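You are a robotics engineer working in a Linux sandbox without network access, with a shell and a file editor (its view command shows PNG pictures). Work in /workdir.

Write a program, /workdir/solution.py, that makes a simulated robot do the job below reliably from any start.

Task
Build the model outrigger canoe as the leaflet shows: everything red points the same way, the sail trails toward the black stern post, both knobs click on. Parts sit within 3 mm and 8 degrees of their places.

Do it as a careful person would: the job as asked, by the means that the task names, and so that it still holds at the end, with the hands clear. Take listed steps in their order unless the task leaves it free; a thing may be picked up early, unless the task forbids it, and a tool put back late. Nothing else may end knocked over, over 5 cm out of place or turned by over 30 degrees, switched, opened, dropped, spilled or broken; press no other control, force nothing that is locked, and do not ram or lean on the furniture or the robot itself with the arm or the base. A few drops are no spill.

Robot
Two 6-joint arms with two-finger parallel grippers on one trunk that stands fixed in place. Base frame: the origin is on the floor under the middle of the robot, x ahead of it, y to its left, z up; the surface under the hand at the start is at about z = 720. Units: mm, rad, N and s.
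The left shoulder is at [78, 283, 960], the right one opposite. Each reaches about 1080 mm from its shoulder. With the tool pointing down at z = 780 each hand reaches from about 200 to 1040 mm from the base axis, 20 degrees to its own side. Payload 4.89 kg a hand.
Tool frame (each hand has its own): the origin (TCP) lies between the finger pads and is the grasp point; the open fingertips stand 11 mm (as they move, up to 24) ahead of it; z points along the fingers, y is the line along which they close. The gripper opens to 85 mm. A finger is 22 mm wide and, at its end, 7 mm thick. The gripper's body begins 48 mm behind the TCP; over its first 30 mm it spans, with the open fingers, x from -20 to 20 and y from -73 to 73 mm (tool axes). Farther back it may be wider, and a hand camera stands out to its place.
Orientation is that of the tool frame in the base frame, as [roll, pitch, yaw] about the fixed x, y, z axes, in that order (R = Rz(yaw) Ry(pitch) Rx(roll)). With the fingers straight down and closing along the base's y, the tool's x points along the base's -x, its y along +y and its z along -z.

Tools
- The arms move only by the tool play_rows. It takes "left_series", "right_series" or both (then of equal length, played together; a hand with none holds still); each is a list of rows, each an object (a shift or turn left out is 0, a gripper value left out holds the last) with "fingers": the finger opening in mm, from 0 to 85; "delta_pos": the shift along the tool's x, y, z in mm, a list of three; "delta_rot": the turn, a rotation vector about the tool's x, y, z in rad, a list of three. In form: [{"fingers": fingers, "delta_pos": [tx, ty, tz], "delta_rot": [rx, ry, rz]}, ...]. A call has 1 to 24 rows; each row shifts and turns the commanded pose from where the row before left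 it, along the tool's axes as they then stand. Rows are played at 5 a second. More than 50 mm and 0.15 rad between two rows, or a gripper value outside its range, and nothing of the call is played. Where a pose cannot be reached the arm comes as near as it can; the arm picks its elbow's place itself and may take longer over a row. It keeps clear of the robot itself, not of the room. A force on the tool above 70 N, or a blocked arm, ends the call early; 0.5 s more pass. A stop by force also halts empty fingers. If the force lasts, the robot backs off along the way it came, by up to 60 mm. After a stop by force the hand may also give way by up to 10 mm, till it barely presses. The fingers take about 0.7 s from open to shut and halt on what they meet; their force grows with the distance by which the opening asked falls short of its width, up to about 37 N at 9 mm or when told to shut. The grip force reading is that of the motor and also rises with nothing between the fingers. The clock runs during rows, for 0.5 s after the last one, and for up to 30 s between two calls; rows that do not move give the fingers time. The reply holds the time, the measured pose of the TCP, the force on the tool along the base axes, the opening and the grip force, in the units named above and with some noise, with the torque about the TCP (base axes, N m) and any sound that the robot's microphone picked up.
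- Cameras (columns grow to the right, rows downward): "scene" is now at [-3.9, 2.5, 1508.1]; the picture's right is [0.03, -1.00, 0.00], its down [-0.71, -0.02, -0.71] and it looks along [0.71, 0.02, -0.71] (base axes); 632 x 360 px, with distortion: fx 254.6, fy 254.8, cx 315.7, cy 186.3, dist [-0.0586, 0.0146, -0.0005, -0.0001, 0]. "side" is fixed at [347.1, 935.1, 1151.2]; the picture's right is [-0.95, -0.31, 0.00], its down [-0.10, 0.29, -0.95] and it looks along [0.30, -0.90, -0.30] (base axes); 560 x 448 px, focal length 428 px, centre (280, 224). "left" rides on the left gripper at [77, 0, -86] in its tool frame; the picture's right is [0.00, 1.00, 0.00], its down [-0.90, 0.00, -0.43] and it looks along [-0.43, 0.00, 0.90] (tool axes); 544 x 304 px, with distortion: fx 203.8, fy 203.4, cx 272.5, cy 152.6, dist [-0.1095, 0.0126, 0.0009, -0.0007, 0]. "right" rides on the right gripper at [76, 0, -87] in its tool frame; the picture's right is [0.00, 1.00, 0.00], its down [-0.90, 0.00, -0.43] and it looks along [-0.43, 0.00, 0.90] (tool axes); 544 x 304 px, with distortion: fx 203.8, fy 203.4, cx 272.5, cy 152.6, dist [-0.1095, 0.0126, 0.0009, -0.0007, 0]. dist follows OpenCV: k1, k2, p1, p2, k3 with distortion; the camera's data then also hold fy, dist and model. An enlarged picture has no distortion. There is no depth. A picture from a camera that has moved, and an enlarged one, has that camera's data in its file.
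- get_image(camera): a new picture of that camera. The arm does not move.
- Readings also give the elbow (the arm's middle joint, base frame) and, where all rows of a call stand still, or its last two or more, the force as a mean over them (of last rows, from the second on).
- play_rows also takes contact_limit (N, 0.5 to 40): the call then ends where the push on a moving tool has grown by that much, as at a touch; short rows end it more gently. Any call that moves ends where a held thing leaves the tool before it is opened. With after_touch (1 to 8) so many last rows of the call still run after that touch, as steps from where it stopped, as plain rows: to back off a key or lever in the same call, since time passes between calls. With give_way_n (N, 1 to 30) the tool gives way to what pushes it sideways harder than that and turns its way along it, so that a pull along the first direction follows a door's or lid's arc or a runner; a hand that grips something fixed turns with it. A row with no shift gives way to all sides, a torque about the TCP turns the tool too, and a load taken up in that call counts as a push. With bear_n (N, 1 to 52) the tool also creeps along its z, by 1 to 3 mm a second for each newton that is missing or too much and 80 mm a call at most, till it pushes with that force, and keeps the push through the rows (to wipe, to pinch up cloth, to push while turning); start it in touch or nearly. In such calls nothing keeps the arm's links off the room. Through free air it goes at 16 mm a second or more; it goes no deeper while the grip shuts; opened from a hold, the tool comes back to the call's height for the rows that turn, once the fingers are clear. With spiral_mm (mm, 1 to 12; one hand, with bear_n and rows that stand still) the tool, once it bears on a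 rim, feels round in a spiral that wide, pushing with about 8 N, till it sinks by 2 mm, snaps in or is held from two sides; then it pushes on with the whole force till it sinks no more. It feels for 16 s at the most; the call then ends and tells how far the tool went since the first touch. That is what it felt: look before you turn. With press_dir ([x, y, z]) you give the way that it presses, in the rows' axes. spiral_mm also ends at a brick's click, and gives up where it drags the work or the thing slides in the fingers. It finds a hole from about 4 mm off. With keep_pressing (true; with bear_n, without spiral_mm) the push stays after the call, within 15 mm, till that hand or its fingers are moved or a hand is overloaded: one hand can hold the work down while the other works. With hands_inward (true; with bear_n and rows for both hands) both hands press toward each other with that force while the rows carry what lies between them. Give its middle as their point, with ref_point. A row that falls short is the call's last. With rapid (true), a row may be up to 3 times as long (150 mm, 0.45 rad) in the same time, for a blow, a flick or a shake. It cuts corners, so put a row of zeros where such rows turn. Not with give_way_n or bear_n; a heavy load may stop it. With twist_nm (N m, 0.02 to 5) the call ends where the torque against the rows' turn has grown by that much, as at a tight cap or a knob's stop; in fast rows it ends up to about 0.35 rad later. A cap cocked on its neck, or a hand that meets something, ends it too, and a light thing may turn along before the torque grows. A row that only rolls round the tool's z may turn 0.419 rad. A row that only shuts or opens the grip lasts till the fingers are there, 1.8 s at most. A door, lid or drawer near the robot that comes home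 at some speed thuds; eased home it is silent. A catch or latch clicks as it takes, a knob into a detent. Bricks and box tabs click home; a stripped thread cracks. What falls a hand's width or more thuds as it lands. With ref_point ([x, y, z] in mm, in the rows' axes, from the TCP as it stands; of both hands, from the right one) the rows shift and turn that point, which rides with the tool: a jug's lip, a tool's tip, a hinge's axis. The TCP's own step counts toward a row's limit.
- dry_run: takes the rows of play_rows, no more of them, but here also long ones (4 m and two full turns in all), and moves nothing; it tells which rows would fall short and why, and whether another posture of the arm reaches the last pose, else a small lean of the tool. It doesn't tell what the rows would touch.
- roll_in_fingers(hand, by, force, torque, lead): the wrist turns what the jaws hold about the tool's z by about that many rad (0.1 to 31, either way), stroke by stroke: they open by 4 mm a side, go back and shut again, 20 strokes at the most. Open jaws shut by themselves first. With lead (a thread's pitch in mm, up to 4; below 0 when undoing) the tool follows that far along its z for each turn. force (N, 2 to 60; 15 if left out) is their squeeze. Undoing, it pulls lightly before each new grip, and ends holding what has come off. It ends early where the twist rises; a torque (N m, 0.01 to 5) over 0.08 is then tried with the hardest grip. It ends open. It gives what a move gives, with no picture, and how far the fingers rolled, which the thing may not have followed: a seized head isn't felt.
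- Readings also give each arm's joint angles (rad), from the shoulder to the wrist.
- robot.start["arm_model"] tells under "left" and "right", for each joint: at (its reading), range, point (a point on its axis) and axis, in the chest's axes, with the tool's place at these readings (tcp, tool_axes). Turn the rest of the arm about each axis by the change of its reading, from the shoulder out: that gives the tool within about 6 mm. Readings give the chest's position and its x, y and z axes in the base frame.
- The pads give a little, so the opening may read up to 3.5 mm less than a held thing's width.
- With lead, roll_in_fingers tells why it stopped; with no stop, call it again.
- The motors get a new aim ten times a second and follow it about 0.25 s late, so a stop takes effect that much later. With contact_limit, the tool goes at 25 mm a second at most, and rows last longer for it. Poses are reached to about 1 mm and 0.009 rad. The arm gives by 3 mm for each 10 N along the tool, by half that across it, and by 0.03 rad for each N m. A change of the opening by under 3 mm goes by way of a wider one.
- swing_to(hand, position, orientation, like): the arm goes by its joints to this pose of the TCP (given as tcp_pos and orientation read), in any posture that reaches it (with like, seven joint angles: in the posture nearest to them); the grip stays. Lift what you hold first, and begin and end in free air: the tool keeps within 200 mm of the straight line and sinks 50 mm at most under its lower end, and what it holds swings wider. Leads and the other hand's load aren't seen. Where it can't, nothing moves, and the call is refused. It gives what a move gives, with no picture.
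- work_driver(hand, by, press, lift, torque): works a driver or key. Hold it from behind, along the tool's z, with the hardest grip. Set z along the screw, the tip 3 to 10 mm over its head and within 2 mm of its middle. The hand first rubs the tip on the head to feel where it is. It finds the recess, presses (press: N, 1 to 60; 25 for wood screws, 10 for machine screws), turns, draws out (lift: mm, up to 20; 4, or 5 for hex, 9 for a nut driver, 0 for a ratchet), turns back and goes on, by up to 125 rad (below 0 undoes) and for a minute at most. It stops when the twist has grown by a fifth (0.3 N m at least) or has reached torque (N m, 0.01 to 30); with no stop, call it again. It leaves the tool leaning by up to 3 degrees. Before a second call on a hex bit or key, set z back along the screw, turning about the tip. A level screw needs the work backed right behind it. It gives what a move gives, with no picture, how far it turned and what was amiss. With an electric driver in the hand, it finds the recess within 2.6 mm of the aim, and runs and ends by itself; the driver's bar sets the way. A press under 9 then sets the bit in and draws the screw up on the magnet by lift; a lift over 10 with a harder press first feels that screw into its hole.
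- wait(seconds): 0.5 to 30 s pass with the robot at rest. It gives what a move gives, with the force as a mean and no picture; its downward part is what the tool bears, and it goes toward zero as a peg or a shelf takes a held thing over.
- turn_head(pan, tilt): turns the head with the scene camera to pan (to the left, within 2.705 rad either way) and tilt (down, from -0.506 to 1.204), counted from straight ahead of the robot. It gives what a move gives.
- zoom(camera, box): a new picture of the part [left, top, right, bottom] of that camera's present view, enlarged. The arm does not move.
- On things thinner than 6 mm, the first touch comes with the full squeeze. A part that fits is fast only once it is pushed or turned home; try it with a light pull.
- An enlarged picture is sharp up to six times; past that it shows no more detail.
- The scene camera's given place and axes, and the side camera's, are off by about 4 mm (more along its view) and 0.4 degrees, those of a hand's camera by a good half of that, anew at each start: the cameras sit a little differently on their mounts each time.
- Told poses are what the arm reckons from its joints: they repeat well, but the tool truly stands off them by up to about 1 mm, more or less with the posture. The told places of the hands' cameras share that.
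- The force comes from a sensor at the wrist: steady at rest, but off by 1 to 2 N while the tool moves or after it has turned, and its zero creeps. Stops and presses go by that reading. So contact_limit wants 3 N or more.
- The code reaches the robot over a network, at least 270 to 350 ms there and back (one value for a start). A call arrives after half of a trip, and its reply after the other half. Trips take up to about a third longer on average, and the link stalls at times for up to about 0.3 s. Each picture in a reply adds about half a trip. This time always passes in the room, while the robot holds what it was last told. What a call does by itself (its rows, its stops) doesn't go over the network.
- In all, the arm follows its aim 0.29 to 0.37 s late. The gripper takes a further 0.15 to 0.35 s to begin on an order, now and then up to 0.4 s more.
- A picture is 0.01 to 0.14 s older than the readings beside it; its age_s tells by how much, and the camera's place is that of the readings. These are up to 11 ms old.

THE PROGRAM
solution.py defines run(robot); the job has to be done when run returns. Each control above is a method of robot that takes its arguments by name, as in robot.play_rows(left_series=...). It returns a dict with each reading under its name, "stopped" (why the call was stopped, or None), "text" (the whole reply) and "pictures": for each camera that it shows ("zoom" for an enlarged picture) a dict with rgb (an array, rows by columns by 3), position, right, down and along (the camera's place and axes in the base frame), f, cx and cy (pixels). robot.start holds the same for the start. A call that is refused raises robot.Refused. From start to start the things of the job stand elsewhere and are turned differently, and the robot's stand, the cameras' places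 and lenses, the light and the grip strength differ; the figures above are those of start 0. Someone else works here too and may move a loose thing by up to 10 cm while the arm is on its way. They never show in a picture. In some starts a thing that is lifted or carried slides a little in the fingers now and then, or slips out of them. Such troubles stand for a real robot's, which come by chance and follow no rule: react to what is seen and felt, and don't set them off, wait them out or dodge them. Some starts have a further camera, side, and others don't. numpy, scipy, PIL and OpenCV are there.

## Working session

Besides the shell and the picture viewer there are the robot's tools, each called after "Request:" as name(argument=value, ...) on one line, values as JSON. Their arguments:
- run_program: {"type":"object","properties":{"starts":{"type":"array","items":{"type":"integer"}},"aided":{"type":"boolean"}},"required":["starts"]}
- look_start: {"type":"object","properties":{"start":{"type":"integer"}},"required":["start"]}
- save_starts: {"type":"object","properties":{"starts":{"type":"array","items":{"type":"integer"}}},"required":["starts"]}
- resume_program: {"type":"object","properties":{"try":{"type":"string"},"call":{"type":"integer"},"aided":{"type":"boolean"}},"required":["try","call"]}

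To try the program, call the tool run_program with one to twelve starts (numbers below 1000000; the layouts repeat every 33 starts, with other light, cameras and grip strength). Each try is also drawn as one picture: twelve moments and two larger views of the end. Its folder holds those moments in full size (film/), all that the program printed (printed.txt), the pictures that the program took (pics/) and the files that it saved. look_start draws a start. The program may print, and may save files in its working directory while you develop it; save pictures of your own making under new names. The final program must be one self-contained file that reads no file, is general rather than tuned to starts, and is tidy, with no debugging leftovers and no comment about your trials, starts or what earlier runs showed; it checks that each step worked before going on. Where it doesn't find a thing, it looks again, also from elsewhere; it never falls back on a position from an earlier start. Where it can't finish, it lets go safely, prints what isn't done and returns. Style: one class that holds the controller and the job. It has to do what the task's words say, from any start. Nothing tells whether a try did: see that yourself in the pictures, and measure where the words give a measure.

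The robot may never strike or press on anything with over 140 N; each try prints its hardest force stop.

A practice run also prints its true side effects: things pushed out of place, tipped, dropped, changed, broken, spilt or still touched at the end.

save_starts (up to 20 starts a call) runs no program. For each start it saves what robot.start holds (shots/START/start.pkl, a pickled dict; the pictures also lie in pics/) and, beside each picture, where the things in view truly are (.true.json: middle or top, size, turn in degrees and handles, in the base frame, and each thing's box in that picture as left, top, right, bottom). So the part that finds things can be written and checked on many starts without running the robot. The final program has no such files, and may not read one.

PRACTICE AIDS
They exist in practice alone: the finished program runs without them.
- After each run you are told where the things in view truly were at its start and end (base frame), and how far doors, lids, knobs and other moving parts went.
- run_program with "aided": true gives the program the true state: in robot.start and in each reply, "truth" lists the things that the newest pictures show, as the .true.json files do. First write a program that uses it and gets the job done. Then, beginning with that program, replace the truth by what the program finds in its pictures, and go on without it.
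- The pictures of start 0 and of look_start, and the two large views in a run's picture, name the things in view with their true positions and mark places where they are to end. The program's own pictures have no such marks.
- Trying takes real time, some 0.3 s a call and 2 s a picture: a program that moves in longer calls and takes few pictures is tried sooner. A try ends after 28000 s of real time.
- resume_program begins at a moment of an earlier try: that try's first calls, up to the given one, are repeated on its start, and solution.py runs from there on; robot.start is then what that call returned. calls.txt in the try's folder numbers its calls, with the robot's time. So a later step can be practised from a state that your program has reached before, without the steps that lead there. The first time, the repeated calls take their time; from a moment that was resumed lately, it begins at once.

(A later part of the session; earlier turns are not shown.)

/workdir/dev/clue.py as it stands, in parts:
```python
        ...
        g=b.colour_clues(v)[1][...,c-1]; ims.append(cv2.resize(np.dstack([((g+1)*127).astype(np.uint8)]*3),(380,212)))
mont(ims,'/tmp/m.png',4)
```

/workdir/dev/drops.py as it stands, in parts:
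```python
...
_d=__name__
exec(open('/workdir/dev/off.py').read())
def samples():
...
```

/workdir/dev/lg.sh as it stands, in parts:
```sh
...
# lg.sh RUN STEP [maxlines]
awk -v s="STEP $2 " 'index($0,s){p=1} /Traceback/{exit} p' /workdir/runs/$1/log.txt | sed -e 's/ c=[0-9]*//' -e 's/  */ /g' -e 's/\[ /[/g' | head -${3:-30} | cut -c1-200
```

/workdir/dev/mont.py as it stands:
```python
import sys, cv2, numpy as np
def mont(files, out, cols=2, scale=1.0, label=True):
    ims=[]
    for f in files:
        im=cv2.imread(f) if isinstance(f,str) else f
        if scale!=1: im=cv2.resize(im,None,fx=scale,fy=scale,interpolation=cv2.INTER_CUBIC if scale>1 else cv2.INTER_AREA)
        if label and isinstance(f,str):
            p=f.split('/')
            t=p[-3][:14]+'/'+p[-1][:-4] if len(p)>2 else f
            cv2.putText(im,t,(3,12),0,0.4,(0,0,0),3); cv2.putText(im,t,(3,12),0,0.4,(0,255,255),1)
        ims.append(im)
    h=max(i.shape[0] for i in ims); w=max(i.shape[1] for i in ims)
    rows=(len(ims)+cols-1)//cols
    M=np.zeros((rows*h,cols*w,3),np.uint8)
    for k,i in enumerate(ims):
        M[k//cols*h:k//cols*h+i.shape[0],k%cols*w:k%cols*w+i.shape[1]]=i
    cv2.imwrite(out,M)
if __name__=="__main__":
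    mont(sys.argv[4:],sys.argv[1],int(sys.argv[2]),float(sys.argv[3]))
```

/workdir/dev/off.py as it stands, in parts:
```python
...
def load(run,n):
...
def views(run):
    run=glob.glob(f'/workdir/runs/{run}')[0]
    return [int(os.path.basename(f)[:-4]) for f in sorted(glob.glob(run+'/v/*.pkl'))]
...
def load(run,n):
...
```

Request:
run_program(starts=[70,73,74,77,78,79,80,81,82,83,84,85], aided=true)

```text
start 70: the program ran to its end; ended at 827 s after 325 calls; force stops 0; side effects: none; picture: runs/018_start70/film.png
truly, at the start (base frame, mm): outrigger float middle [837.0, -491.0, 731.0], turned -1.0 degrees; strut middle [960.0, 116.0, 743.0], turned 113.0 degrees; boom middle [561.0, -223.0, 725.0], turned -11.0 degrees; strut middle [909.0, 279.0, 743.0], turned -7.0 degrees; boom middle [726.0, -389.0, 725.0], turned -124.0 degrees; canoe seat middle [844.0, -383.0, 724.0], turned 134.0 degrees; prow board middle [978.0, 34.0, 726.0], turned 92.0 degrees; stern post middle [805.0, 161.0, 779.0], turned -93.0 degrees; mast middle [696.0, 181.0, 777.0], turned -93.0 degrees; sail middle [866.0, 176.0, 855.0], turned -93.0 degrees; boom knob middle [958.0, -185.0, 728.0], turned -64.0 degrees; boom knob middle [728.0, -557.0, 728.0], turned 102.0 degrees; parts block middle [756.0, 178.0, 746.0], turned -93.0 degrees; canoe hull middle [835.0, -130.0, 764.0], turned -90.0 degrees
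truly, at the end (base frame, mm): outrigger float middle [770.0, -150.0, 755.0], turned -90.0 degrees; strut middle [770.0, -61.0, 777.0], turned 107.0 degrees; boom middle [828.0, -60.0, 793.0], turned 90.0 degrees; strut middle [770.0, -201.0, 777.0], turned -27.0 degrees; boom middle [828.0, -201.0, 793.0], turned -90.0 degrees; canoe seat middle [912.0, -307.0, 753.0], turned 88.0 degrees; prow board middle [978.0, 34.0, 726.0], turned 92.0 degrees; stern post middle [805.0, 161.0, 779.0], turned -93.0 degrees; mast middle [696.0, 181.0, 777.0], turned -93.0 degrees; sail middle [866.0, 176.0, 855.0], turned -93.0 degrees; boom knob middle [885.0, -200.0, 807.0], turned -56.0 degrees; boom knob middle [885.0, -60.0, 807.0], turned -163.0 degrees; green coral middle [759.0, -617.0, 749.0], turned -90.0 degrees; pink coral middle [759.0, -673.0, 753.0], turned -90.0 degrees; ballast weight middle [740.0, -765.0, 728.0], turned -90.0 degrees; purple coral middle [813.0, -618.0, 757.0], turned -90.0 degrees
the knob has slipped
the seat has slipped
no grip reaches the seat
no grip reaches the seat
no grip reaches the seat
no grip reaches the seat
not built in: seat, prow board, stern post, mast, sail

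start 73: the program ran to its end; ended at 868 s after 362 calls; force stops 0; side effects: none; picture: runs/018_start73/film.png
truly, at the start (base frame, mm): outrigger float middle [733.0, -384.0, 731.0], turned 174.0 degrees; strut middle [578.0, 141.0, 743.0], turned -46.0 degrees; boom middle [620.0, -287.0, 725.0], turned -88.0 degrees; strut middle [726.0, 405.0, 743.0], turned -168.0 degrees; boom middle [690.0, -322.0, 725.0], turned 91.0 degrees; canoe seat middle [844.0, -304.0, 724.0], turned -179.0 degrees; prow board middle [994.0, 286.0, 726.0], turned -92.0 degrees; stern post middle [795.0, 270.0, 779.0], turned -90.0 degrees; mast middle [685.0, 285.0, 777.0], turned -90.0 degrees; sail middle [855.0, 288.0, 855.0], turned -90.0 degrees; boom knob middle [713.0, -443.0, 728.0], turned -44.0 degrees; boom knob middle [523.0, -154.0, 728.0], turned -172.0 degrees; canoe hull middle [735.0, -30.0, 764.0], turned -90.0 degrees; parts block middle [745.0, 285.0, 746.0], turned -90.0 degrees
truly, at the end (base frame, mm): outrigger float middle [670.0, -51.0, 755.0], turned -90.0 degrees; strut middle [670.0, -100.0, 777.0], turned -57.0 degrees; boom middle [727.0, -100.0, 793.0], turned -90.0 degrees; strut middle [670.0, 40.0, 777.0], turned -160.0 degrees; boom middle [728.0, 40.0, 793.0], turned 90.0 degrees; canoe seat middle [784.0, -5.0, 792.0], turned -90.0 degrees; prow board middle [785.0, -204.0, 798.0], turned -90.0 degrees; stern post middle [785.0, 134.0, 825.0], turned -90.0 degrees; mast middle [784.0, -54.0, 817.0], turned -117.0 degrees; sail middle [783.0, -5.0, 948.0], turned -89.0 degrees; boom knob middle [785.0, 40.0, 807.0], turned -151.0 degrees; boom knob middle [785.0, -100.0, 807.0], turned -170.0 degrees; pink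 coral middle [659.0, -573.0, 753.0], turned -90.0 degrees; green coral middle [659.0, -517.0, 749.0], turned -90.0 degrees; ballast weight middle [640.0, -665.0, 728.0], turned -90.0 degrees; yellow coral middle [713.0, -573.0, 761.0], turned -40.0 degrees
the float has slipped
the knob has slipped
the canoe is built

start 74: the program ran to its end; ended at 844 s after 357 calls; force stops 0; side effects: none; picture: runs/018_start74/film.png
truly, at the start (base frame, mm): outrigger float middle [934.0, -411.0, 731.0], turned -159.0 degrees; strut middle [510.0, 257.0, 743.0], turned -101.0 degrees; boom middle [732.0, -391.0, 725.0], turned 168.0 degrees; strut middle [599.0, 164.0, 743.0], turned 165.0 degrees; boom middle [580.0, -229.0, 725.0], turned 16.0 degrees; canoe seat middle [885.0, -285.0, 724.0], turned -101.0 degrees; prow board middle [778.0, 404.0, 726.0], turned -126.0 degrees; stern post middle [801.0, 260.0, 779.0], turned -86.0 degrees; mast middle [691.0, 268.0, 777.0], turned -86.0 degrees; sail middle [860.0, 281.0, 855.0], turned -86.0 degrees; boom knob middle [886.0, -159.0, 728.0], turned 29.0 degrees; boom knob middle [662.0, -278.0, 728.0], turned 116.0 degrees; parts block middle [751.0, 271.0, 746.0], turned -86.0 degrees; canoe hull middle [735.0, -30.0, 764.0], turned -90.0 degrees; green coral middle [659.0, -517.0, 749.0], turned -90.0 degrees
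truly, at the end (base frame, mm): outrigger float middle [670.0, -50.0, 755.0], turned -90.0 degrees; strut middle [670.0, 41.0, 777.0], turned -14.0 degrees; boom middle [727.0, -100.0, 793.0], turned 90.0 degrees; strut middle [670.0, -99.0, 777.0], turned 139.0 degrees; boom middle [727.0, 40.0, 793.0], turned 90.0 degrees; canoe seat middle [785.0, -4.0, 792.0], turned -90.0 degrees; prow board middle [785.0, -204.0, 798.0], turned -90.0 degrees; stern post middle [785.0, 135.0, 825.0], turned -90.0 degrees; mast middle [785.0, -54.0, 817.0], turned -135.0 degrees; sail middle [786.0, -3.0, 947.0], turned -92.0 degrees; boom knob middle [785.0, -100.0, 807.0], turned 40.0 degrees; boom knob middle [785.0, 40.0, 807.0], turned 151.0 degrees; pink coral middle [659.0, -573.0, 753.0], turned -90.0 degrees; green coral middle [659.0, -517.0, 749.0], turned -90.0 degrees; ballast weight middle [640.0, -665.0, 728.0], turned -90.0 degrees; yellow coral middle [713.0, -573.0, 761.0], turned -40.0 degrees
the boom has slipped
the boom has slipped
the canoe is built

start 77: the program ran to its end; ended at 1703 s after 676 calls; force stops 0; side effects: none; picture: runs/018_start77/film.png
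truly, at the start (base frame, mm): outrigger float middle [661.0, -498.0, 731.0], turned -175.0 degrees; strut middle [750.0, 102.0, 743.0], turned -127.0 degrees; boom middle [631.0, -364.0, 725.0], turned -88.0 degrees; strut middle [558.0, 315.0, 743.0], turned -31.0 degrees; boom middle [606.0, -409.0, 725.0], turned -81.0 degrees; canoe seat middle [518.0, -177.0, 724.0], turned -3.0 degrees; prow board middle [560.0, 270.0, 726.0], turned -5.0 degrees; stern post middle [825.0, 220.0, 779.0], turned -87.0 degrees; mast middle [714.0, 229.0, 777.0], turned -87.0 degrees; sail middle [884.0, 242.0, 855.0], turned -87.0 degrees; boom knob middle [859.0, -251.0, 728.0], turned 1.0 degrees; boom knob middle [870.0, -206.0, 728.0], turned 34.0 degrees; canoe hull middle [735.0, -130.0, 764.0], turned -90.0 degrees; parts block middle [774.0, 232.0, 746.0], turned -87.0 degrees
truly, at the end (base frame, mm): outrigger float middle [670.0, -150.0, 755.0], turned -90.0 degrees; strut middle [670.0, -60.0, 777.0], turned 81.0 degrees; boom middle [728.0, -200.0, 793.0], turned -90.0 degrees; strut middle [670.0, -200.0, 777.0], turned -15.0 degrees; boom middle [728.0, -60.0, 793.0], turned -90.0 degrees; canoe seat middle [785.0, -104.0, 792.0], turned -90.0 degrees; prow board middle [785.0, -304.0, 798.0], turned -90.0 degrees; stern post middle [822.0, 63.0, 735.0], turned 93.0 degrees; mast middle [714.0, 229.0, 777.0], turned -87.0 degrees; sail middle [884.0, 242.0, 855.0], turned -87.0 degrees; boom knob middle [785.0, -200.0, 807.0], turned 68.0 degrees; boom knob middle [785.0, -60.0, 807.0], turned 1.0 degrees; green coral middle [659.0, -617.0, 749.0], turned -90.0 degrees; pink coral middle [659.0, -673.0, 753.0], turned -90.0 degrees; purple coral middle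 [713.0, -618.0, 757.0], turned -90.0 degrees; yellow coral middle [713.0, -673.0, 761.0], turned -40.0 degrees
the strut has slipped
the stern post has slipped
no stern post is to be seen
no stern post is to be seen
no stern post is to be seen
TIME CAP

start 78: the program ran to its end; ended at 888 s after 355 calls; force stops 0; side effects: none; picture: runs/018_start78/film.png
truly, at the start (base frame, mm): outrigger float middle [655.0, -419.0, 731.0], turned 169.0 degrees; strut middle [634.0, 399.0, 743.0], turned 114.0 degrees; boom middle [535.0, -190.0, 725.0], turned -124.0 degrees; strut middle [843.0, 227.0, 743.0], turned 120.0 degrees; boom middle [940.0, -355.0, 725.0], turned 17.0 degrees; canoe seat middle [876.0, -355.0, 724.0], turned -172.0 degrees; prow board middle [773.0, 212.0, 726.0], turned 10.0 degrees; stern post middle [682.0, 279.0, 779.0], turned -88.0 degrees; mast middle [571.0, 289.0, 777.0], turned -88.0 degrees; sail middle [741.0, 300.0, 855.0], turned -88.0 degrees; boom knob middle [815.0, -288.0, 728.0], turned 63.0 degrees; parts block middle [631.0, 292.0, 746.0], turned -88.0 degrees; canoe hull middle [735.0, -30.0, 764.0], turned -90.0 degrees
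truly, at the end (base frame, mm): outrigger float middle [670.0, -50.0, 755.0], turned -90.0 degrees; strut middle [670.0, -100.0, 777.0], turned 72.0 degrees; boom middle [727.0, 39.0, 793.0], turned -90.0 degrees; strut middle [670.0, 40.0, 777.0], turned -166.0 degrees; boom middle [727.0, -100.0, 793.0], turned 90.0 degrees; canoe seat middle [786.0, -4.0, 792.0], turned -90.0 degrees; prow board middle [785.0, -204.0, 798.0], turned -90.0 degrees; stern post middle [785.0, 134.0, 825.0], turned -90.0 degrees; mast middle [785.0, -54.0, 817.0], turned -135.0 degrees; sail middle [787.0, -3.0, 947.0], turned -91.0 degrees; boom knob middle [785.0, 40.0, 807.0], turned -24.0 degrees; boom knob middle [785.0, -100.0, 807.0], turned 9.0 degrees; pink coral middle [659.0, -573.0, 753.0], turned -90.0 degrees; green coral middle [659.0, -517.0, 749.0], turned -90.0 degrees; ballast weight middle [640.0, -665.0, 728.0], turned -90.0 degrees; yellow coral middle [713.0, -573.0, 761.0], turned -40.0 degrees
the boom has slipped
the seat has slipped
the canoe is built

start 79: the program ran to its end; ended at 1199 s after 461 calls; force stops 0; side effects: none; picture: runs/018_start79/film.png
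truly, at the start (base frame, mm): outrigger float middle [736.0, -481.0, 731.0], turned -7.0 degrees; strut middle [833.0, 110.0, 743.0], turned -49.0 degrees; boom middle [417.0, -207.0, 725.0], turned 24.0 degrees; strut middle [705.0, 135.0, 743.0], turned -153.0 degrees; boom middle [507.0, -416.0, 725.0], turned -49.0 degrees; canoe seat middle [766.0, -368.0, 724.0], turned -26.0 degrees; prow board middle [493.0, 348.0, 726.0], turned -60.0 degrees; stern post middle [824.0, 238.0, 779.0], turned -104.0 degrees; mast middle [721.0, 280.0, 777.0], turned -104.0 degrees; sail middle [887.0, 241.0, 855.0], turned -104.0 degrees; boom knob middle [902.0, -443.0, 728.0], turned 160.0 degrees; boom knob middle [847.0, -180.0, 728.0], turned -140.0 degrees; canoe hull middle [685.0, -80.0, 764.0], turned -90.0 degrees; parts block middle [780.0, 265.0, 746.0], turned -104.0 degrees
truly, at the end (base frame, mm): outrigger float middle [620.0, -100.0, 755.0], turned -90.0 degrees; strut middle [620.0, -150.0, 777.0], turned -75.0 degrees; boom middle [678.0, -150.0, 793.0], turned 90.0 degrees; strut middle [620.0, -10.0, 777.0], turned -158.0 degrees; boom middle [678.0, -10.0, 793.0], turned 90.0 degrees; canoe seat middle [735.0, -54.0, 792.0], turned -90.0 degrees; prow board middle [736.0, -254.0, 798.0], turned -90.0 degrees; stern post middle [735.0, 85.0, 825.0], turned -89.0 degrees; mast middle [736.0, -104.0, 817.0], turned -135.0 degrees; sail middle [733.0, -53.0, 947.0], turned -88.0 degrees; boom knob middle [735.0, -10.0, 807.0], turned 60.0 degrees; boom knob middle [735.0, -150.0, 807.0], turned -133.0 degrees; pink coral middle [609.0, -623.0, 753.0], turned -90.0 degrees; green coral middle [609.0, -567.0, 749.0], turned -90.0 degrees; yellow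 coral middle [663.0, -623.0, 761.0], turned -40.0 degrees; purple coral middle [663.0, -568.0, 757.0], turned -90.0 degrees
the right hand was stopped in row 1 (right hand): the held thing left the tool; the commanded pose is now the measured one
the float has slipped
the strut has slipped
the boom has slipped
the right hand was stopped in row 9 (right hand): the held thing left the tool; the commanded pose is now the measured one
the right hand fell short
the knob has slipped
the canoe is built

start 80: the program ran to its end; ended at 1702 s after 642 calls; force stops 0; side effects: none; picture: runs/018_start80/film.png
truly, at the start (base frame, mm): outrigger float middle [748.0, -353.0, 731.0], turned -1.0 degrees; strut middle [593.0, 271.0, 727.0], turned -168.0 degrees; boom middle [813.0, -209.0, 725.0], turned -86.0 degrees; strut middle [658.0, 150.0, 743.0], turned -77.0 degrees; boom middle [869.0, -270.0, 725.0], turned 105.0 degrees; canoe seat middle [1041.0, -283.0, 724.0], turned -12.0 degrees; prow board middle [869.0, 294.0, 734.0], turned -149.0 degrees; stern post middle [746.0, 344.0, 779.0], turned -90.0 degrees; mast middle [636.0, 359.0, 777.0], turned -90.0 degrees; sail middle [806.0, 362.0, 855.0], turned -90.0 degrees; boom knob middle [975.0, -358.0, 728.0], turned -109.0 degrees; boom knob middle [653.0, -423.0, 728.0], turned -10.0 degrees; parts block middle [696.0, 359.0, 746.0], turned -90.0 degrees; canoe hull middle [785.0, 20.0, 764.0], turned -90.0 degrees
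truly, at the end (base frame, mm): outrigger float middle [720.0, 0.0, 755.0], turned -90.0 degrees; strut middle [719.0, 90.0, 777.0], turned 164.0 degrees; boom middle [777.0, -50.0, 793.0], turned -90.0 degrees; strut middle [720.0, -50.0, 777.0], turned -86.0 degrees; boom middle [777.0, 89.0, 793.0], turned 90.0 degrees; canoe seat middle [835.0, 45.0, 792.0], turned 90.0 degrees; prow board middle [834.0, -154.0, 798.0], turned -90.0 degrees; stern post middle [784.0, 310.0, 764.0], turned -95.0 degrees; mast middle [636.0, 359.0, 777.0], turned -90.0 degrees; sail middle [806.0, 362.0, 855.0], turned -90.0 degrees; boom knob middle [835.0, -50.0, 807.0], turned -108.0 degrees; boom knob middle [835.0, 90.0, 807.0], turned 152.0 degrees; parts block middle [696.0, 359.0, 746.0], turned -90.0 degrees; pink coral middle [709.0, -523.0, 753.0], turned -90.0 degrees; ballast weight middle [690.0, -615.0, 728.0], turned -90.0 degrees; green coral middle [709.0, -467.0, 749.0], turned -90.0 degrees
the boom has slipped
the stern post has slipped
no stern post is to be seen
no stern post is to be seen
no stern post is to be seen
TIME CAP

start 81: the program ran to its end; ended at 967 s after 395 calls; force stops 0; side effects: none; picture: runs/018_start81/film.png
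truly, at the start (base frame, mm): outrigger float middle [753.0, -329.0, 731.0], turned -1.0 degrees; strut middle [584.0, 130.0, 743.0], turned -76.0 degrees; boom middle [669.0, -156.0, 725.0], turned 95.0 degrees; strut middle [597.0, -23.0, 743.0], turned -87.0 degrees; boom middle [869.0, 25.0, 725.0], turned -9.0 degrees; canoe seat middle [1075.0, -226.0, 724.0], turned -16.0 degrees; prow board middle [916.0, 424.0, 726.0], turned -110.0 degrees; stern post middle [751.0, 345.0, 779.0], turned -88.0 degrees; mast middle [641.0, 356.0, 777.0], turned -88.0 degrees; sail middle [811.0, 365.0, 855.0], turned -88.0 degrees; boom knob middle [573.0, -265.0, 728.0], turned 38.0 degrees; boom knob middle [928.0, -174.0, 728.0], turned -1.0 degrees; parts block middle [701.0, 358.0, 746.0], turned -88.0 degrees; canoe hull middle [735.0, 70.0, 764.0], turned -90.0 degrees; green coral middle [659.0, -417.0, 749.0], turned -90.0 degrees; purple coral middle [713.0, -418.0, 757.0], turned -90.0 degrees
truly, at the end (base frame, mm): outrigger float middle [670.0, 50.0, 755.0], turned -90.0 degrees; strut middle [670.0, 0.0, 777.0], turned -87.0 degrees; boom middle [728.0, 140.0, 793.0], turned 90.0 degrees; strut middle [671.0, 141.0, 777.0], turned -61.0 degrees; boom middle [728.0, 0.0, 793.0], turned 90.0 degrees; canoe seat middle [786.0, 96.0, 792.0], turned 89.0 degrees; prow board middle [786.0, -104.0, 798.0], turned -90.0 degrees; stern post middle [785.0, 235.0, 825.0], turned -90.0 degrees; mast middle [786.0, 46.0, 817.0], turned 61.0 degrees; sail middle [786.0, 95.0, 948.0], turned -90.0 degrees; boom knob middle [785.0, 140.0, 807.0], turned -171.0 degrees; boom knob middle [785.0, 0.0, 807.0], turned 143.0 degrees; ballast weight middle [640.0, -565.0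, 728.0], turned -90.0 degrees; pink coral middle [659.0, -473.0, 753.0], turned -90.0 degrees; green coral middle [659.0, -417.0, 749.0], turned -90.0 degrees; yellow coral middle [713.0, -473.0, 761.0], turned -40.0 degrees
the knob has slipped
the mast has slipped
the canoe is built

start 82: the program ran to its end; ended at 1705 s after 657 calls; force stops 0; side effects: none; picture: runs/018_start82/film.png
truly, at the start (base frame, mm): outrigger float middle [745.0, -442.0, 731.0], turned 8.0 degrees; strut middle [752.0, 390.0, 743.0], turned -74.0 degrees; boom middle [590.0, -294.0, 725.0], turned -70.0 degrees; strut middle [894.0, 148.0, 743.0], turned -47.0 degrees; boom middle [643.0, -375.0, 725.0], turned 95.0 degrees; canoe seat middle [880.0, -141.0, 724.0], turned 21.0 degrees; prow board middle [670.0, 389.0, 726.0], turned 96.0 degrees; stern post middle [795.0, 270.0, 779.0], turned -90.0 degrees; mast middle [685.0, 285.0, 777.0], turned -90.0 degrees; sail middle [855.0, 288.0, 855.0], turned -90.0 degrees; boom knob middle [923.0, -250.0, 728.0], turned -52.0 degrees; boom knob middle [714.0, -256.0, 728.0], turned 115.0 degrees; green coral middle [659.0, -517.0, 749.0], turned -90.0 degrees; purple coral middle [713.0, -518.0, 757.0], turned -90.0 degrees; pink coral middle [767.0, -517.0, 753.0], turned -40.0 degrees; yellow coral middle [821.0, -517.0, 761.0], turned -90.0 degrees
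truly, at the end (base frame, mm): outrigger float middle [670.0, -50.0, 755.0], turned -90.0 degrees; strut middle [670.0, -100.0, 777.0], turned -119.0 degrees; boom middle [727.0, -100.0, 793.0], turned -90.0 degrees; strut middle [670.0, 39.0, 777.0], turned 14.0 degrees; boom middle [727.0, 40.0, 793.0], turned 90.0 degrees; canoe seat middle [785.0, -4.0, 792.0], turned 90.0 degrees; prow board middle [785.0, -204.0, 798.0], turned -90.0 degrees; stern post middle [787.0, 318.0, 764.0], turned -97.0 degrees; mast middle [684.0, 286.0, 777.0], turned -89.0 degrees; sail middle [854.0, 292.0, 855.0], turned -89.0 degrees; boom knob middle [785.0, -100.0, 807.0], turned -113.0 degrees; boom knob middle [785.0, 40.0, 807.0], turned 41.0 degrees; pink coral middle [659.0, -573.0, 753.0], turned -90.0 degrees; green coral middle [659.0, -517.0, 749.0], turned -90.0 degrees; ballast weight middle [640.0, -665.0, 728.0], turned -90.0 degrees; yellow coral middle [713.0, -573.0, 761.0], turned -40.0 degrees
the strut has slipped
the fingers did not get hold of the strut
the fingers did not get hold of the strut
the stern post has slipped
no stern post is to be seen
no stern post is to be seen
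no stern post is to be seen
TIME CAP

start 83: the program ran to its end; ended at 838 s after 353 calls; force stops 0; side effects: none; picture: runs/018_start83/film.png
truly, at the start (base frame, mm): outrigger float middle [822.0, -394.0, 731.0], turned -174.0 degrees; strut middle [810.0, 187.0, 743.0], turned 51.0 degrees; boom middle [720.0, -232.0, 725.0], turned -60.0 degrees; strut middle [522.0, 208.0, 743.0], turned -28.0 degrees; boom middle [810.0, -54.0, 725.0], turned -174.0 degrees; canoe seat middle [550.0, -385.0, 724.0], turned 16.0 degrees; prow board middle [625.0, 446.0, 726.0], turned -158.0 degrees; stern post middle [785.0, 337.0, 779.0], turned -91.0 degrees; mast middle [675.0, 354.0, 777.0], turned -91.0 degrees; sail middle [846.0, 354.0, 855.0], turned -91.0 degrees; boom knob middle [765.0, -319.0, 728.0], turned 43.0 degrees; boom knob middle [835.0, -336.0, 728.0], turned -120.0 degrees; canoe hull middle [685.0, 20.0, 764.0], turned -90.0 degrees; parts block middle [735.0, 353.0, 746.0], turned -91.0 degrees; green coral middle [609.0, -467.0, 749.0], turned -90.0 degrees; purple coral middle [663.0, -468.0, 757.0], turned -90.0 degrees
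truly, at the end (base frame, mm): outrigger float middle [620.0, 0.0, 755.0], turned -90.0 degrees; strut middle [620.0, 90.0, 777.0], turned 77.0 degrees; boom middle [678.0, 90.0, 793.0], turned -90.0 degrees; strut middle [620.0, -49.0, 777.0], turned -46.0 degrees; boom middle [677.0, -49.0, 793.0], turned 90.0 degrees; canoe seat middle [735.0, 45.0, 792.0], turned 90.0 degrees; prow board middle [735.0, -154.0, 798.0], turned -90.0 degrees; stern post middle [735.0, 185.0, 825.0], turned -90.0 degrees; mast middle [735.0, -4.0, 817.0], turned -119.0 degrees; sail middle [734.0, 45.0, 948.0], turned -90.0 degrees; boom knob middle [735.0, 90.0, 807.0], turned -31.0 degrees; boom knob middle [735.0, -50.0, 807.0], turned -119.0 degrees; pink coral middle [609.0, -523.0, 753.0], turned -90.0 degrees; ballast weight middle [590.0, -615.0, 728.0], turned -90.0 degrees; green coral middle [609.0, -467.0, 749.0], turned -90.0 degrees; yellow coral middle [663.0, -523.0, 761.0], turned -40.0 degrees
the boom has slipped
the knob has slipped
the canoe is built

start 84: the program ran to its end; ended at 901 s after 346 calls; force stops 0; side effects: none; picture: runs/018_start84/film.png
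truly, at the start (base frame, mm): outrigger float middle [741.0, -337.0, 731.0], turned -2.0 degrees; strut middle [962.0, 427.0, 743.0], turned -100.0 degrees; boom middle [740.0, -240.0, 725.0], turned -90.0 degrees; strut middle [567.0, 363.0, 743.0], turned 140.0 degrees; boom middle [552.0, -217.0, 725.0], turned -107.0 degrees; canoe seat middle [827.0, -285.0, 724.0], turned 100.0 degrees; prow board middle [599.0, 241.0, 726.0], turned 112.0 degrees; stern post middle [851.0, 289.0, 779.0], turned -96.0 degrees; mast middle [743.0, 315.0, 777.0], turned -96.0 degrees; sail middle [912.0, 301.0, 855.0], turned -96.0 degrees; boom knob middle [955.0, -308.0, 728.0], turned 155.0 degrees; boom knob middle [623.0, -134.0, 728.0], turned 79.0 degrees; parts block middle [802.0, 309.0, 746.0], turned -96.0 degrees; canoe hull middle [785.0, 20.0, 764.0], turned -90.0 degrees
truly, at the end (base frame, mm): outrigger float middle [721.0, 1.0, 755.0], turned -90.0 degrees; strut middle [720.0, 91.0, 777.0], turned 156.0 degrees; boom middle [779.0, -48.0, 793.0], turned 90.0 degrees; strut middle [721.0, -49.0, 777.0], turned 107.0 degrees; boom middle [778.0, 91.0, 793.0], turned -89.0 degrees; canoe seat middle [836.0, 47.0, 792.0], turned 91.0 degrees; prow board middle [837.0, -152.0, 798.0], turned -90.0 degrees; stern post middle [835.0, 187.0, 825.0], turned -90.0 degrees; mast middle [836.0, -2.0, 817.0], turned -135.0 degrees; sail middle [836.0, 48.0, 947.0], turned -91.0 degrees; boom knob middle [836.0, -49.0, 807.0], turned 128.0 degrees; boom knob middle [835.0, 91.0, 807.0], turned -150.0 degrees; pink coral middle [709.0, -523.0, 753.0], turned -90.0 degrees; ballast weight middle [690.0, -615.0, 728.0], turned -90.0 degrees; green coral middle [709.0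, -467.0, 749.0], turned -90.0 degrees; yellow coral middle [763.0, -523.0, 761.0], turned -40.0 degrees
the float has slipped
the boom has slipped
the canoe is built

start 85: the program ran to its end; ended at 992 s after 399 calls; force stops 0; side effects: none; picture: runs/018_start85/film.png
truly, at the start (base frame, mm): outrigger float middle [856.0, -253.0, 731.0], turned -5.0 degrees; strut middle [651.0, 432.0, 743.0], turned 74.0 degrees; boom middle [723.0, -173.0, 725.0], turned -93.0 degrees; strut middle [1044.0, 383.0, 743.0], turned -155.0 degrees; boom middle [601.0, 0.0, 725.0], turned 11.0 degrees; canoe seat middle [851.0, -327.0, 724.0], turned -87.0 degrees; prow board middle [585.0, 268.0, 726.0], turned -7.0 degrees; stern post middle [890.0, 370.0, 779.0], turned -86.0 degrees; mast middle [779.0, 377.0, 777.0], turned -86.0 degrees; sail middle [948.0, 392.0, 855.0], turned -86.0 degrees; boom knob middle [965.0, -87.0, 728.0], turned -76.0 degrees; boom knob middle [834.0, -194.0, 728.0], turned 180.0 degrees; parts block middle [839.0, 381.0, 746.0], turned -86.0 degrees; canoe hull middle [835.0, 70.0, 764.0], turned -90.0 degrees
truly, at the end (base frame, mm): outrigger float middle [769.0, 50.0, 755.0], turned -90.0 degrees; strut middle [769.0, 0.0, 777.0], turned 47.0 degrees; boom middle [827.0, 0.0, 793.0], turned -90.0 degrees; strut middle [770.0, 139.0, 777.0], turned 151.0 degrees; boom middle [827.0, 140.0, 793.0], turned -90.0 degrees; canoe seat middle [884.0, 95.0, 792.0], turned 90.0 degrees; prow board middle [885.0, -104.0, 798.0], turned -90.0 degrees; stern post middle [885.0, 235.0, 825.0], turned -91.0 degrees; mast middle [885.0, 46.0, 817.0], turned -144.0 degrees; sail middle [886.0, 95.0, 948.0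], turned -90.0 degrees; boom knob middle [885.0, 0.0, 807.0], turned -91.0 degrees; boom knob middle [885.0, 140.0, 807.0], turned -145.0 degrees; ballast weight middle [740.0, -565.0, 728.0], turned -90.0 degrees; pink coral middle [759.0, -473.0, 753.0], turned -90.0 degrees; green coral middle [759.0, -417.0, 749.0], turned -90.0 degrees; yellow coral middle [813.0, -473.0, 761.0], turned -40.0 degrees
the knob has slipped
the prow board has slipped
the left hand was stopped in row 8 (left hand): the held thing left the tool; the commanded pose is now the measured one
the prow board has slipped
the canoe is built
```

```bash
cd /workdir; for s in 77 80 82 70; do echo == $s; grep -h "DROPP\|TROUBLE\|EXAM" runs/018_start$s/log.txt | sed -e 's/ c=[0-9]*//' -e 's/  */ /g' | cut -c1-190 | tail -9; done; grep -A16 prepared runs/018_start81/log.txt | sed 's/.*err//' | tr -d '\n'; cat dev/exam.py
```

```text
== 77
[402 t=959] EXAMINED stern post wide [784. 20. 745.] merits ['0.12', '0.12'] at [817.5 61.9 736.4] up [-0.2 -1. -0.1] err [-4.5 -1.1 1.4] yaw 93 tilt 115
[467 t=1145] TROUBLE no stern post is to be seen ['build', 'approach', 'find']
[498 t=1209] EXAMINED stern post wide [819. 238. 745.] merits ['0.21', '0.21'] at [806.7 22.3 736.3] up [0.2 0.9 0.3] err [-15.3 -40.7 1.3] yaw 93 tilt 115
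[505 t=1236] EXAMINED stern post close [807. 22. 736.] merits ['-0.12', '-0.12'] at [806.6 21.5 737.1] up [0.2 0.9 0.3] err [-15.4 -41.5 2.1] yaw 93 tilt 115
[512 t=1262] EXAMINED stern post wide [784. 20. 745.] merits ['0.13', '0.13'] at [817.8 62.4 736.2] up [-0.2 -1. -0.1] err [-4.2 -0.6 1.2] yaw 93 tilt 115
[582 t=1456] EXAMINED stern post close [ 964. -287. 727.] merits ['-0.07', '-0.31'] at [ 961.1 -289.4 735.6] up [-0.1 -1. -0. ] err [ 139.1 -352.4 0.6] yaw 93 tilt 115
[582 t=1456] TROUBLE no stern post is to be seen ['build', 'approach', 'find']
[613 t=1523] EXAMINED stern post wide [819. 238. 745.] merits ['0.05', '0.05'] at [813.4 77.1 741.7] up [0. 1. 0.2] err [-8.6 14.1 6.7] yaw 93 tilt 115
[619 t=1540] EXAMINED stern post wide [784. 20. 745.] merits ['0.10', '0.10'] at [816.8 62.2 737.5] up [ 0.1 -1. 0. ] err [-5.2 -0.8 2.5] yaw 93 tilt 115
== 80
[345 t=871] TROUBLE no stern post is to be seen ['build', 'approach', 'find']
[378 t=942] EXAMINED stern post wide [743. 362. 746.] merits ['0.13', '0.13'] at [794.6 311.7 749. ] up [0.1 1. 0.1] err [ 10.6 1.7 -15. ] yaw -95 tilt 80
[384 t=959] EXAMINED stern post wide [835. 171. 746.] merits ['0.07', '-0.10'] at [764.4 102.1 766.8] up [-0.2 1. 0. ] err [ -19.6 -207.9 2.8] yaw -95 tilt 80
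[447 t=1148] TROUBLE no stern post is to be seen ['build', 'approach', 'find']
[479 t=1220] EXAMINED stern post wide [743. 362. 746.] merits ['0.13', '0.02'] at [797.7 308.3 750.7] up [ 0.1 -1. -0. ] err [ 13.7 -1.7 -13.3] yaw -95 tilt 80
[485 t=1237] EXAMINED stern post wide [835. 171. 746.] merits ['0.01', '0.01'] at [814.9 295.5 732.5] up [ 0.2 1. -0.1] err [ 30.9 -14.5 -31.5] yaw -95 tilt 80
[556 t=1455] TROUBLE no stern post is to be seen ['build', 'approach', 'find']
[589 t=1523] EXAMINED stern post wide [743. 362. 746.] merits ['0.09', '0.09'] at [794. 312.3 750.3] up [0.1 1. 0. ] flat err [ 10. 2.3 -13.7] yaw -95 tilt 80
[595 t=1541] EXAMINED stern post wide [835. 171. 746.] merits ['-0.01', '-0.15'] at [865.1 47.8 765.6] up [ 0.1 1. -0. ] err [ 81.1 -262.2 1.6] yaw -95 tilt 80
== 82
[347 t=855] EXAMINED stern post wide [792. 290. 745.] merits ['-0.05', '-0.05'] at [796.3 313.8 746.9] up [-0.1 -1. 0.1] err [ 9.3 -4.2 -17.1] yaw -97 tilt 85
[353 t=873] EXAMINED stern post wide [784. 121. 745.] merits ['-0.13', '-0.20'] at [773. 49.4 756.3] up [ 0.1 -1. 0.1] err [ -14. -268.6 -7.7] yaw -97 tilt 85
[423 t=1076] TROUBLE no stern post is to be seen ['build', 'approach', 'find']
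[455 t=1145] EXAMINED stern post wide [792. 290. 745.] merits ['0.05', '0.05'] at [796. 316.5 739.5] up [-0.3 -0.9 0. ] err [ 9. -1.5 -24.5] yaw -97 tilt 85
[461 t=1166] EXAMINED stern post wide [784. 121. 745.] merits ['-0.09', '-0.25'] at [764.2 48.9 755.2] up [-0.1 -1. 0.1] err [ -22.8 -269.1 -8.8] yaw -97 tilt 85
[527 t=1362] TROUBLE no stern post is to be seen ['build', 'approach', 'find']
[559 t=1428] EXAMINED stern post wide [792. 290. 745.] merits ['-0.06', '-0.06'] at [777.5 326.7 745. ] up [ 0. -1. -0.1] err [ -9.5 8.7 -19. ] yaw -97 tilt 85
[565 t=1448] EXAMINED stern post wide [784. 121. 745.] merits ['-0.04', '-0.30'] at [747.4 2.2 782. ] up [-0.1 1. -0. ] err [ -39.6 -315.8 18. ] yaw -97 tilt 85
[643 t=1674] TROUBLE no stern post is to be seen ['build', 'approach', 'find']
== 70
[243 t=585] EXAMINED seat wide [ 885. -104. 746.] merits ['0.26', '0.24'] at [1042.4 -251.6 743. ] up [ 0.6 -0. 0.8] err [130.4 55.4 -10. ] yaw 88 tilt 63
[249 t=601] EXAMINED seat close [1042. -252. 743.] merits ['0.21', '-0.20'] at [1052.7 -257.2 740.2] up [ 0.4 -0. 0.9] err [140.7 49.8 -12.8] yaw 88 tilt 63
[249 t=601] TROUBLE no grip reaches the seat ['build', 'approach']
[270 t=662] EXAMINED seat close [1053. -258. 740.] merits ['0.21', '-0.14'] at [1052.9 -257.1 740.5] up [ 0.4 0. -0.9] err [140.9 49.9 -12.5] yaw 88 tilt 63
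[270 t=662] TROUBLE no grip reaches the seat ['build', 'approach']
[290 t=721] EXAMINED seat close [1052. -258. 741.] merits ['0.22', '-0.13'] at [1052.7 -257.3 739.7] up [-0.4 0. 0.9] err [140.7 49.7 -13.3] yaw 88 tilt 63
[290 t=721] TROUBLE no grip reaches the seat ['build', 'approach']
[309 t=778] EXAMINED seat close [1052. -258. 740.] merits ['0.19', '-0.29'] at [1052.8 -257.5 743.7] up [-0.2 -0. 1. ] err [140.8 49.5 -9.3] yaw 88 tilt 63
[309 t=778] TROUBLE no grip reaches the seat ['build', 'approach']
[35] t=99 cpu=38 prepared missing [] [-0.2 -0.5  0.9] [-1.7 -0.2  0.4] None None [-0.8  0.3  0.9] [-0.1  0.5  0.5] [1.  1.7 0.5] [ 1.1 -1.   0.9] [ 0.7 -0.6  0.9] [-1.2 -0.6  0.4] [-0.9 -1.1  0.5] [ 0.2 -0.3  0.2] [ 0.5 -0.3  0.8] [-0.2  0.3  0.5] [-0.3 -0.4  0.6] [ 0.2 -0.5  0.3]__name__='x'
exec(open('/workdir/dev/drops.py').read())
S=samples(); half=int(sys.argv[1]); out=[]
for i in (list(map(int,sys.argv[2:])) or range(len(S)))[half::2]:
    s=S[i]; V=[load(s.run,n)[1] for n in s.ns]; b=load(s.run,s.ns[0])[0]; kind=KINDS[s.name]; sh=kind.shape; t0=time.time()
    b.loose=[p for n in KINDS for p in b.candidates(n) if p.belief>SURE and not (p.kind is kind and norm(apply(p.pose,middle_of(p.kind.shape))-s.centre)<60)]
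    err=lambda P: norm(apply(P,middle_of(sh))-s.centre); R=[]
    b.trace_recognise=lambda k,r: R.extend(r)
    m,P=b.recognise(V,kind,s.point,130,[]); Q=b.settle(kind,P)
    print('%d %s e%.1f%s t%d/%d m%.2f w%.2f %.0fs'%(i,s.name[:3],err(Q),'' if Q is P else 'F',np.degrees(np.arccos(np.clip(Q[2,2],-1,1))),s.truth['tilt'],m,max([r[0] for r in R if err(r[1])>8],default=0),time.time()-t0),end=' | ',flush=True)
```

```bash
cd /workdir && cat > /tmp/a.py <<'EOF'
exec(open('/workdir/dev/off.py').read())
ims=[]
for run,last in (('018_start77',402),('018_start80',378),('018_start82',347),('018_start70',243)):
    L=views(run); i=L.index(last)
    for n in L[i-2:i+1]:
        b,v,d=load(run,n); im=(v.level[:,:,::-1]**.55*255).astype(np.uint8).copy(); cv2.putText(im,f'{run[-2:]} {n}',(2,12),0,.42,(0,255,255)); ims.append(im)
mont(ims,'/tmp/m.png',3)
EOF
OMP_NUM_THREADS=1 python3 /tmp/a.py
```

```text
(no output)
```

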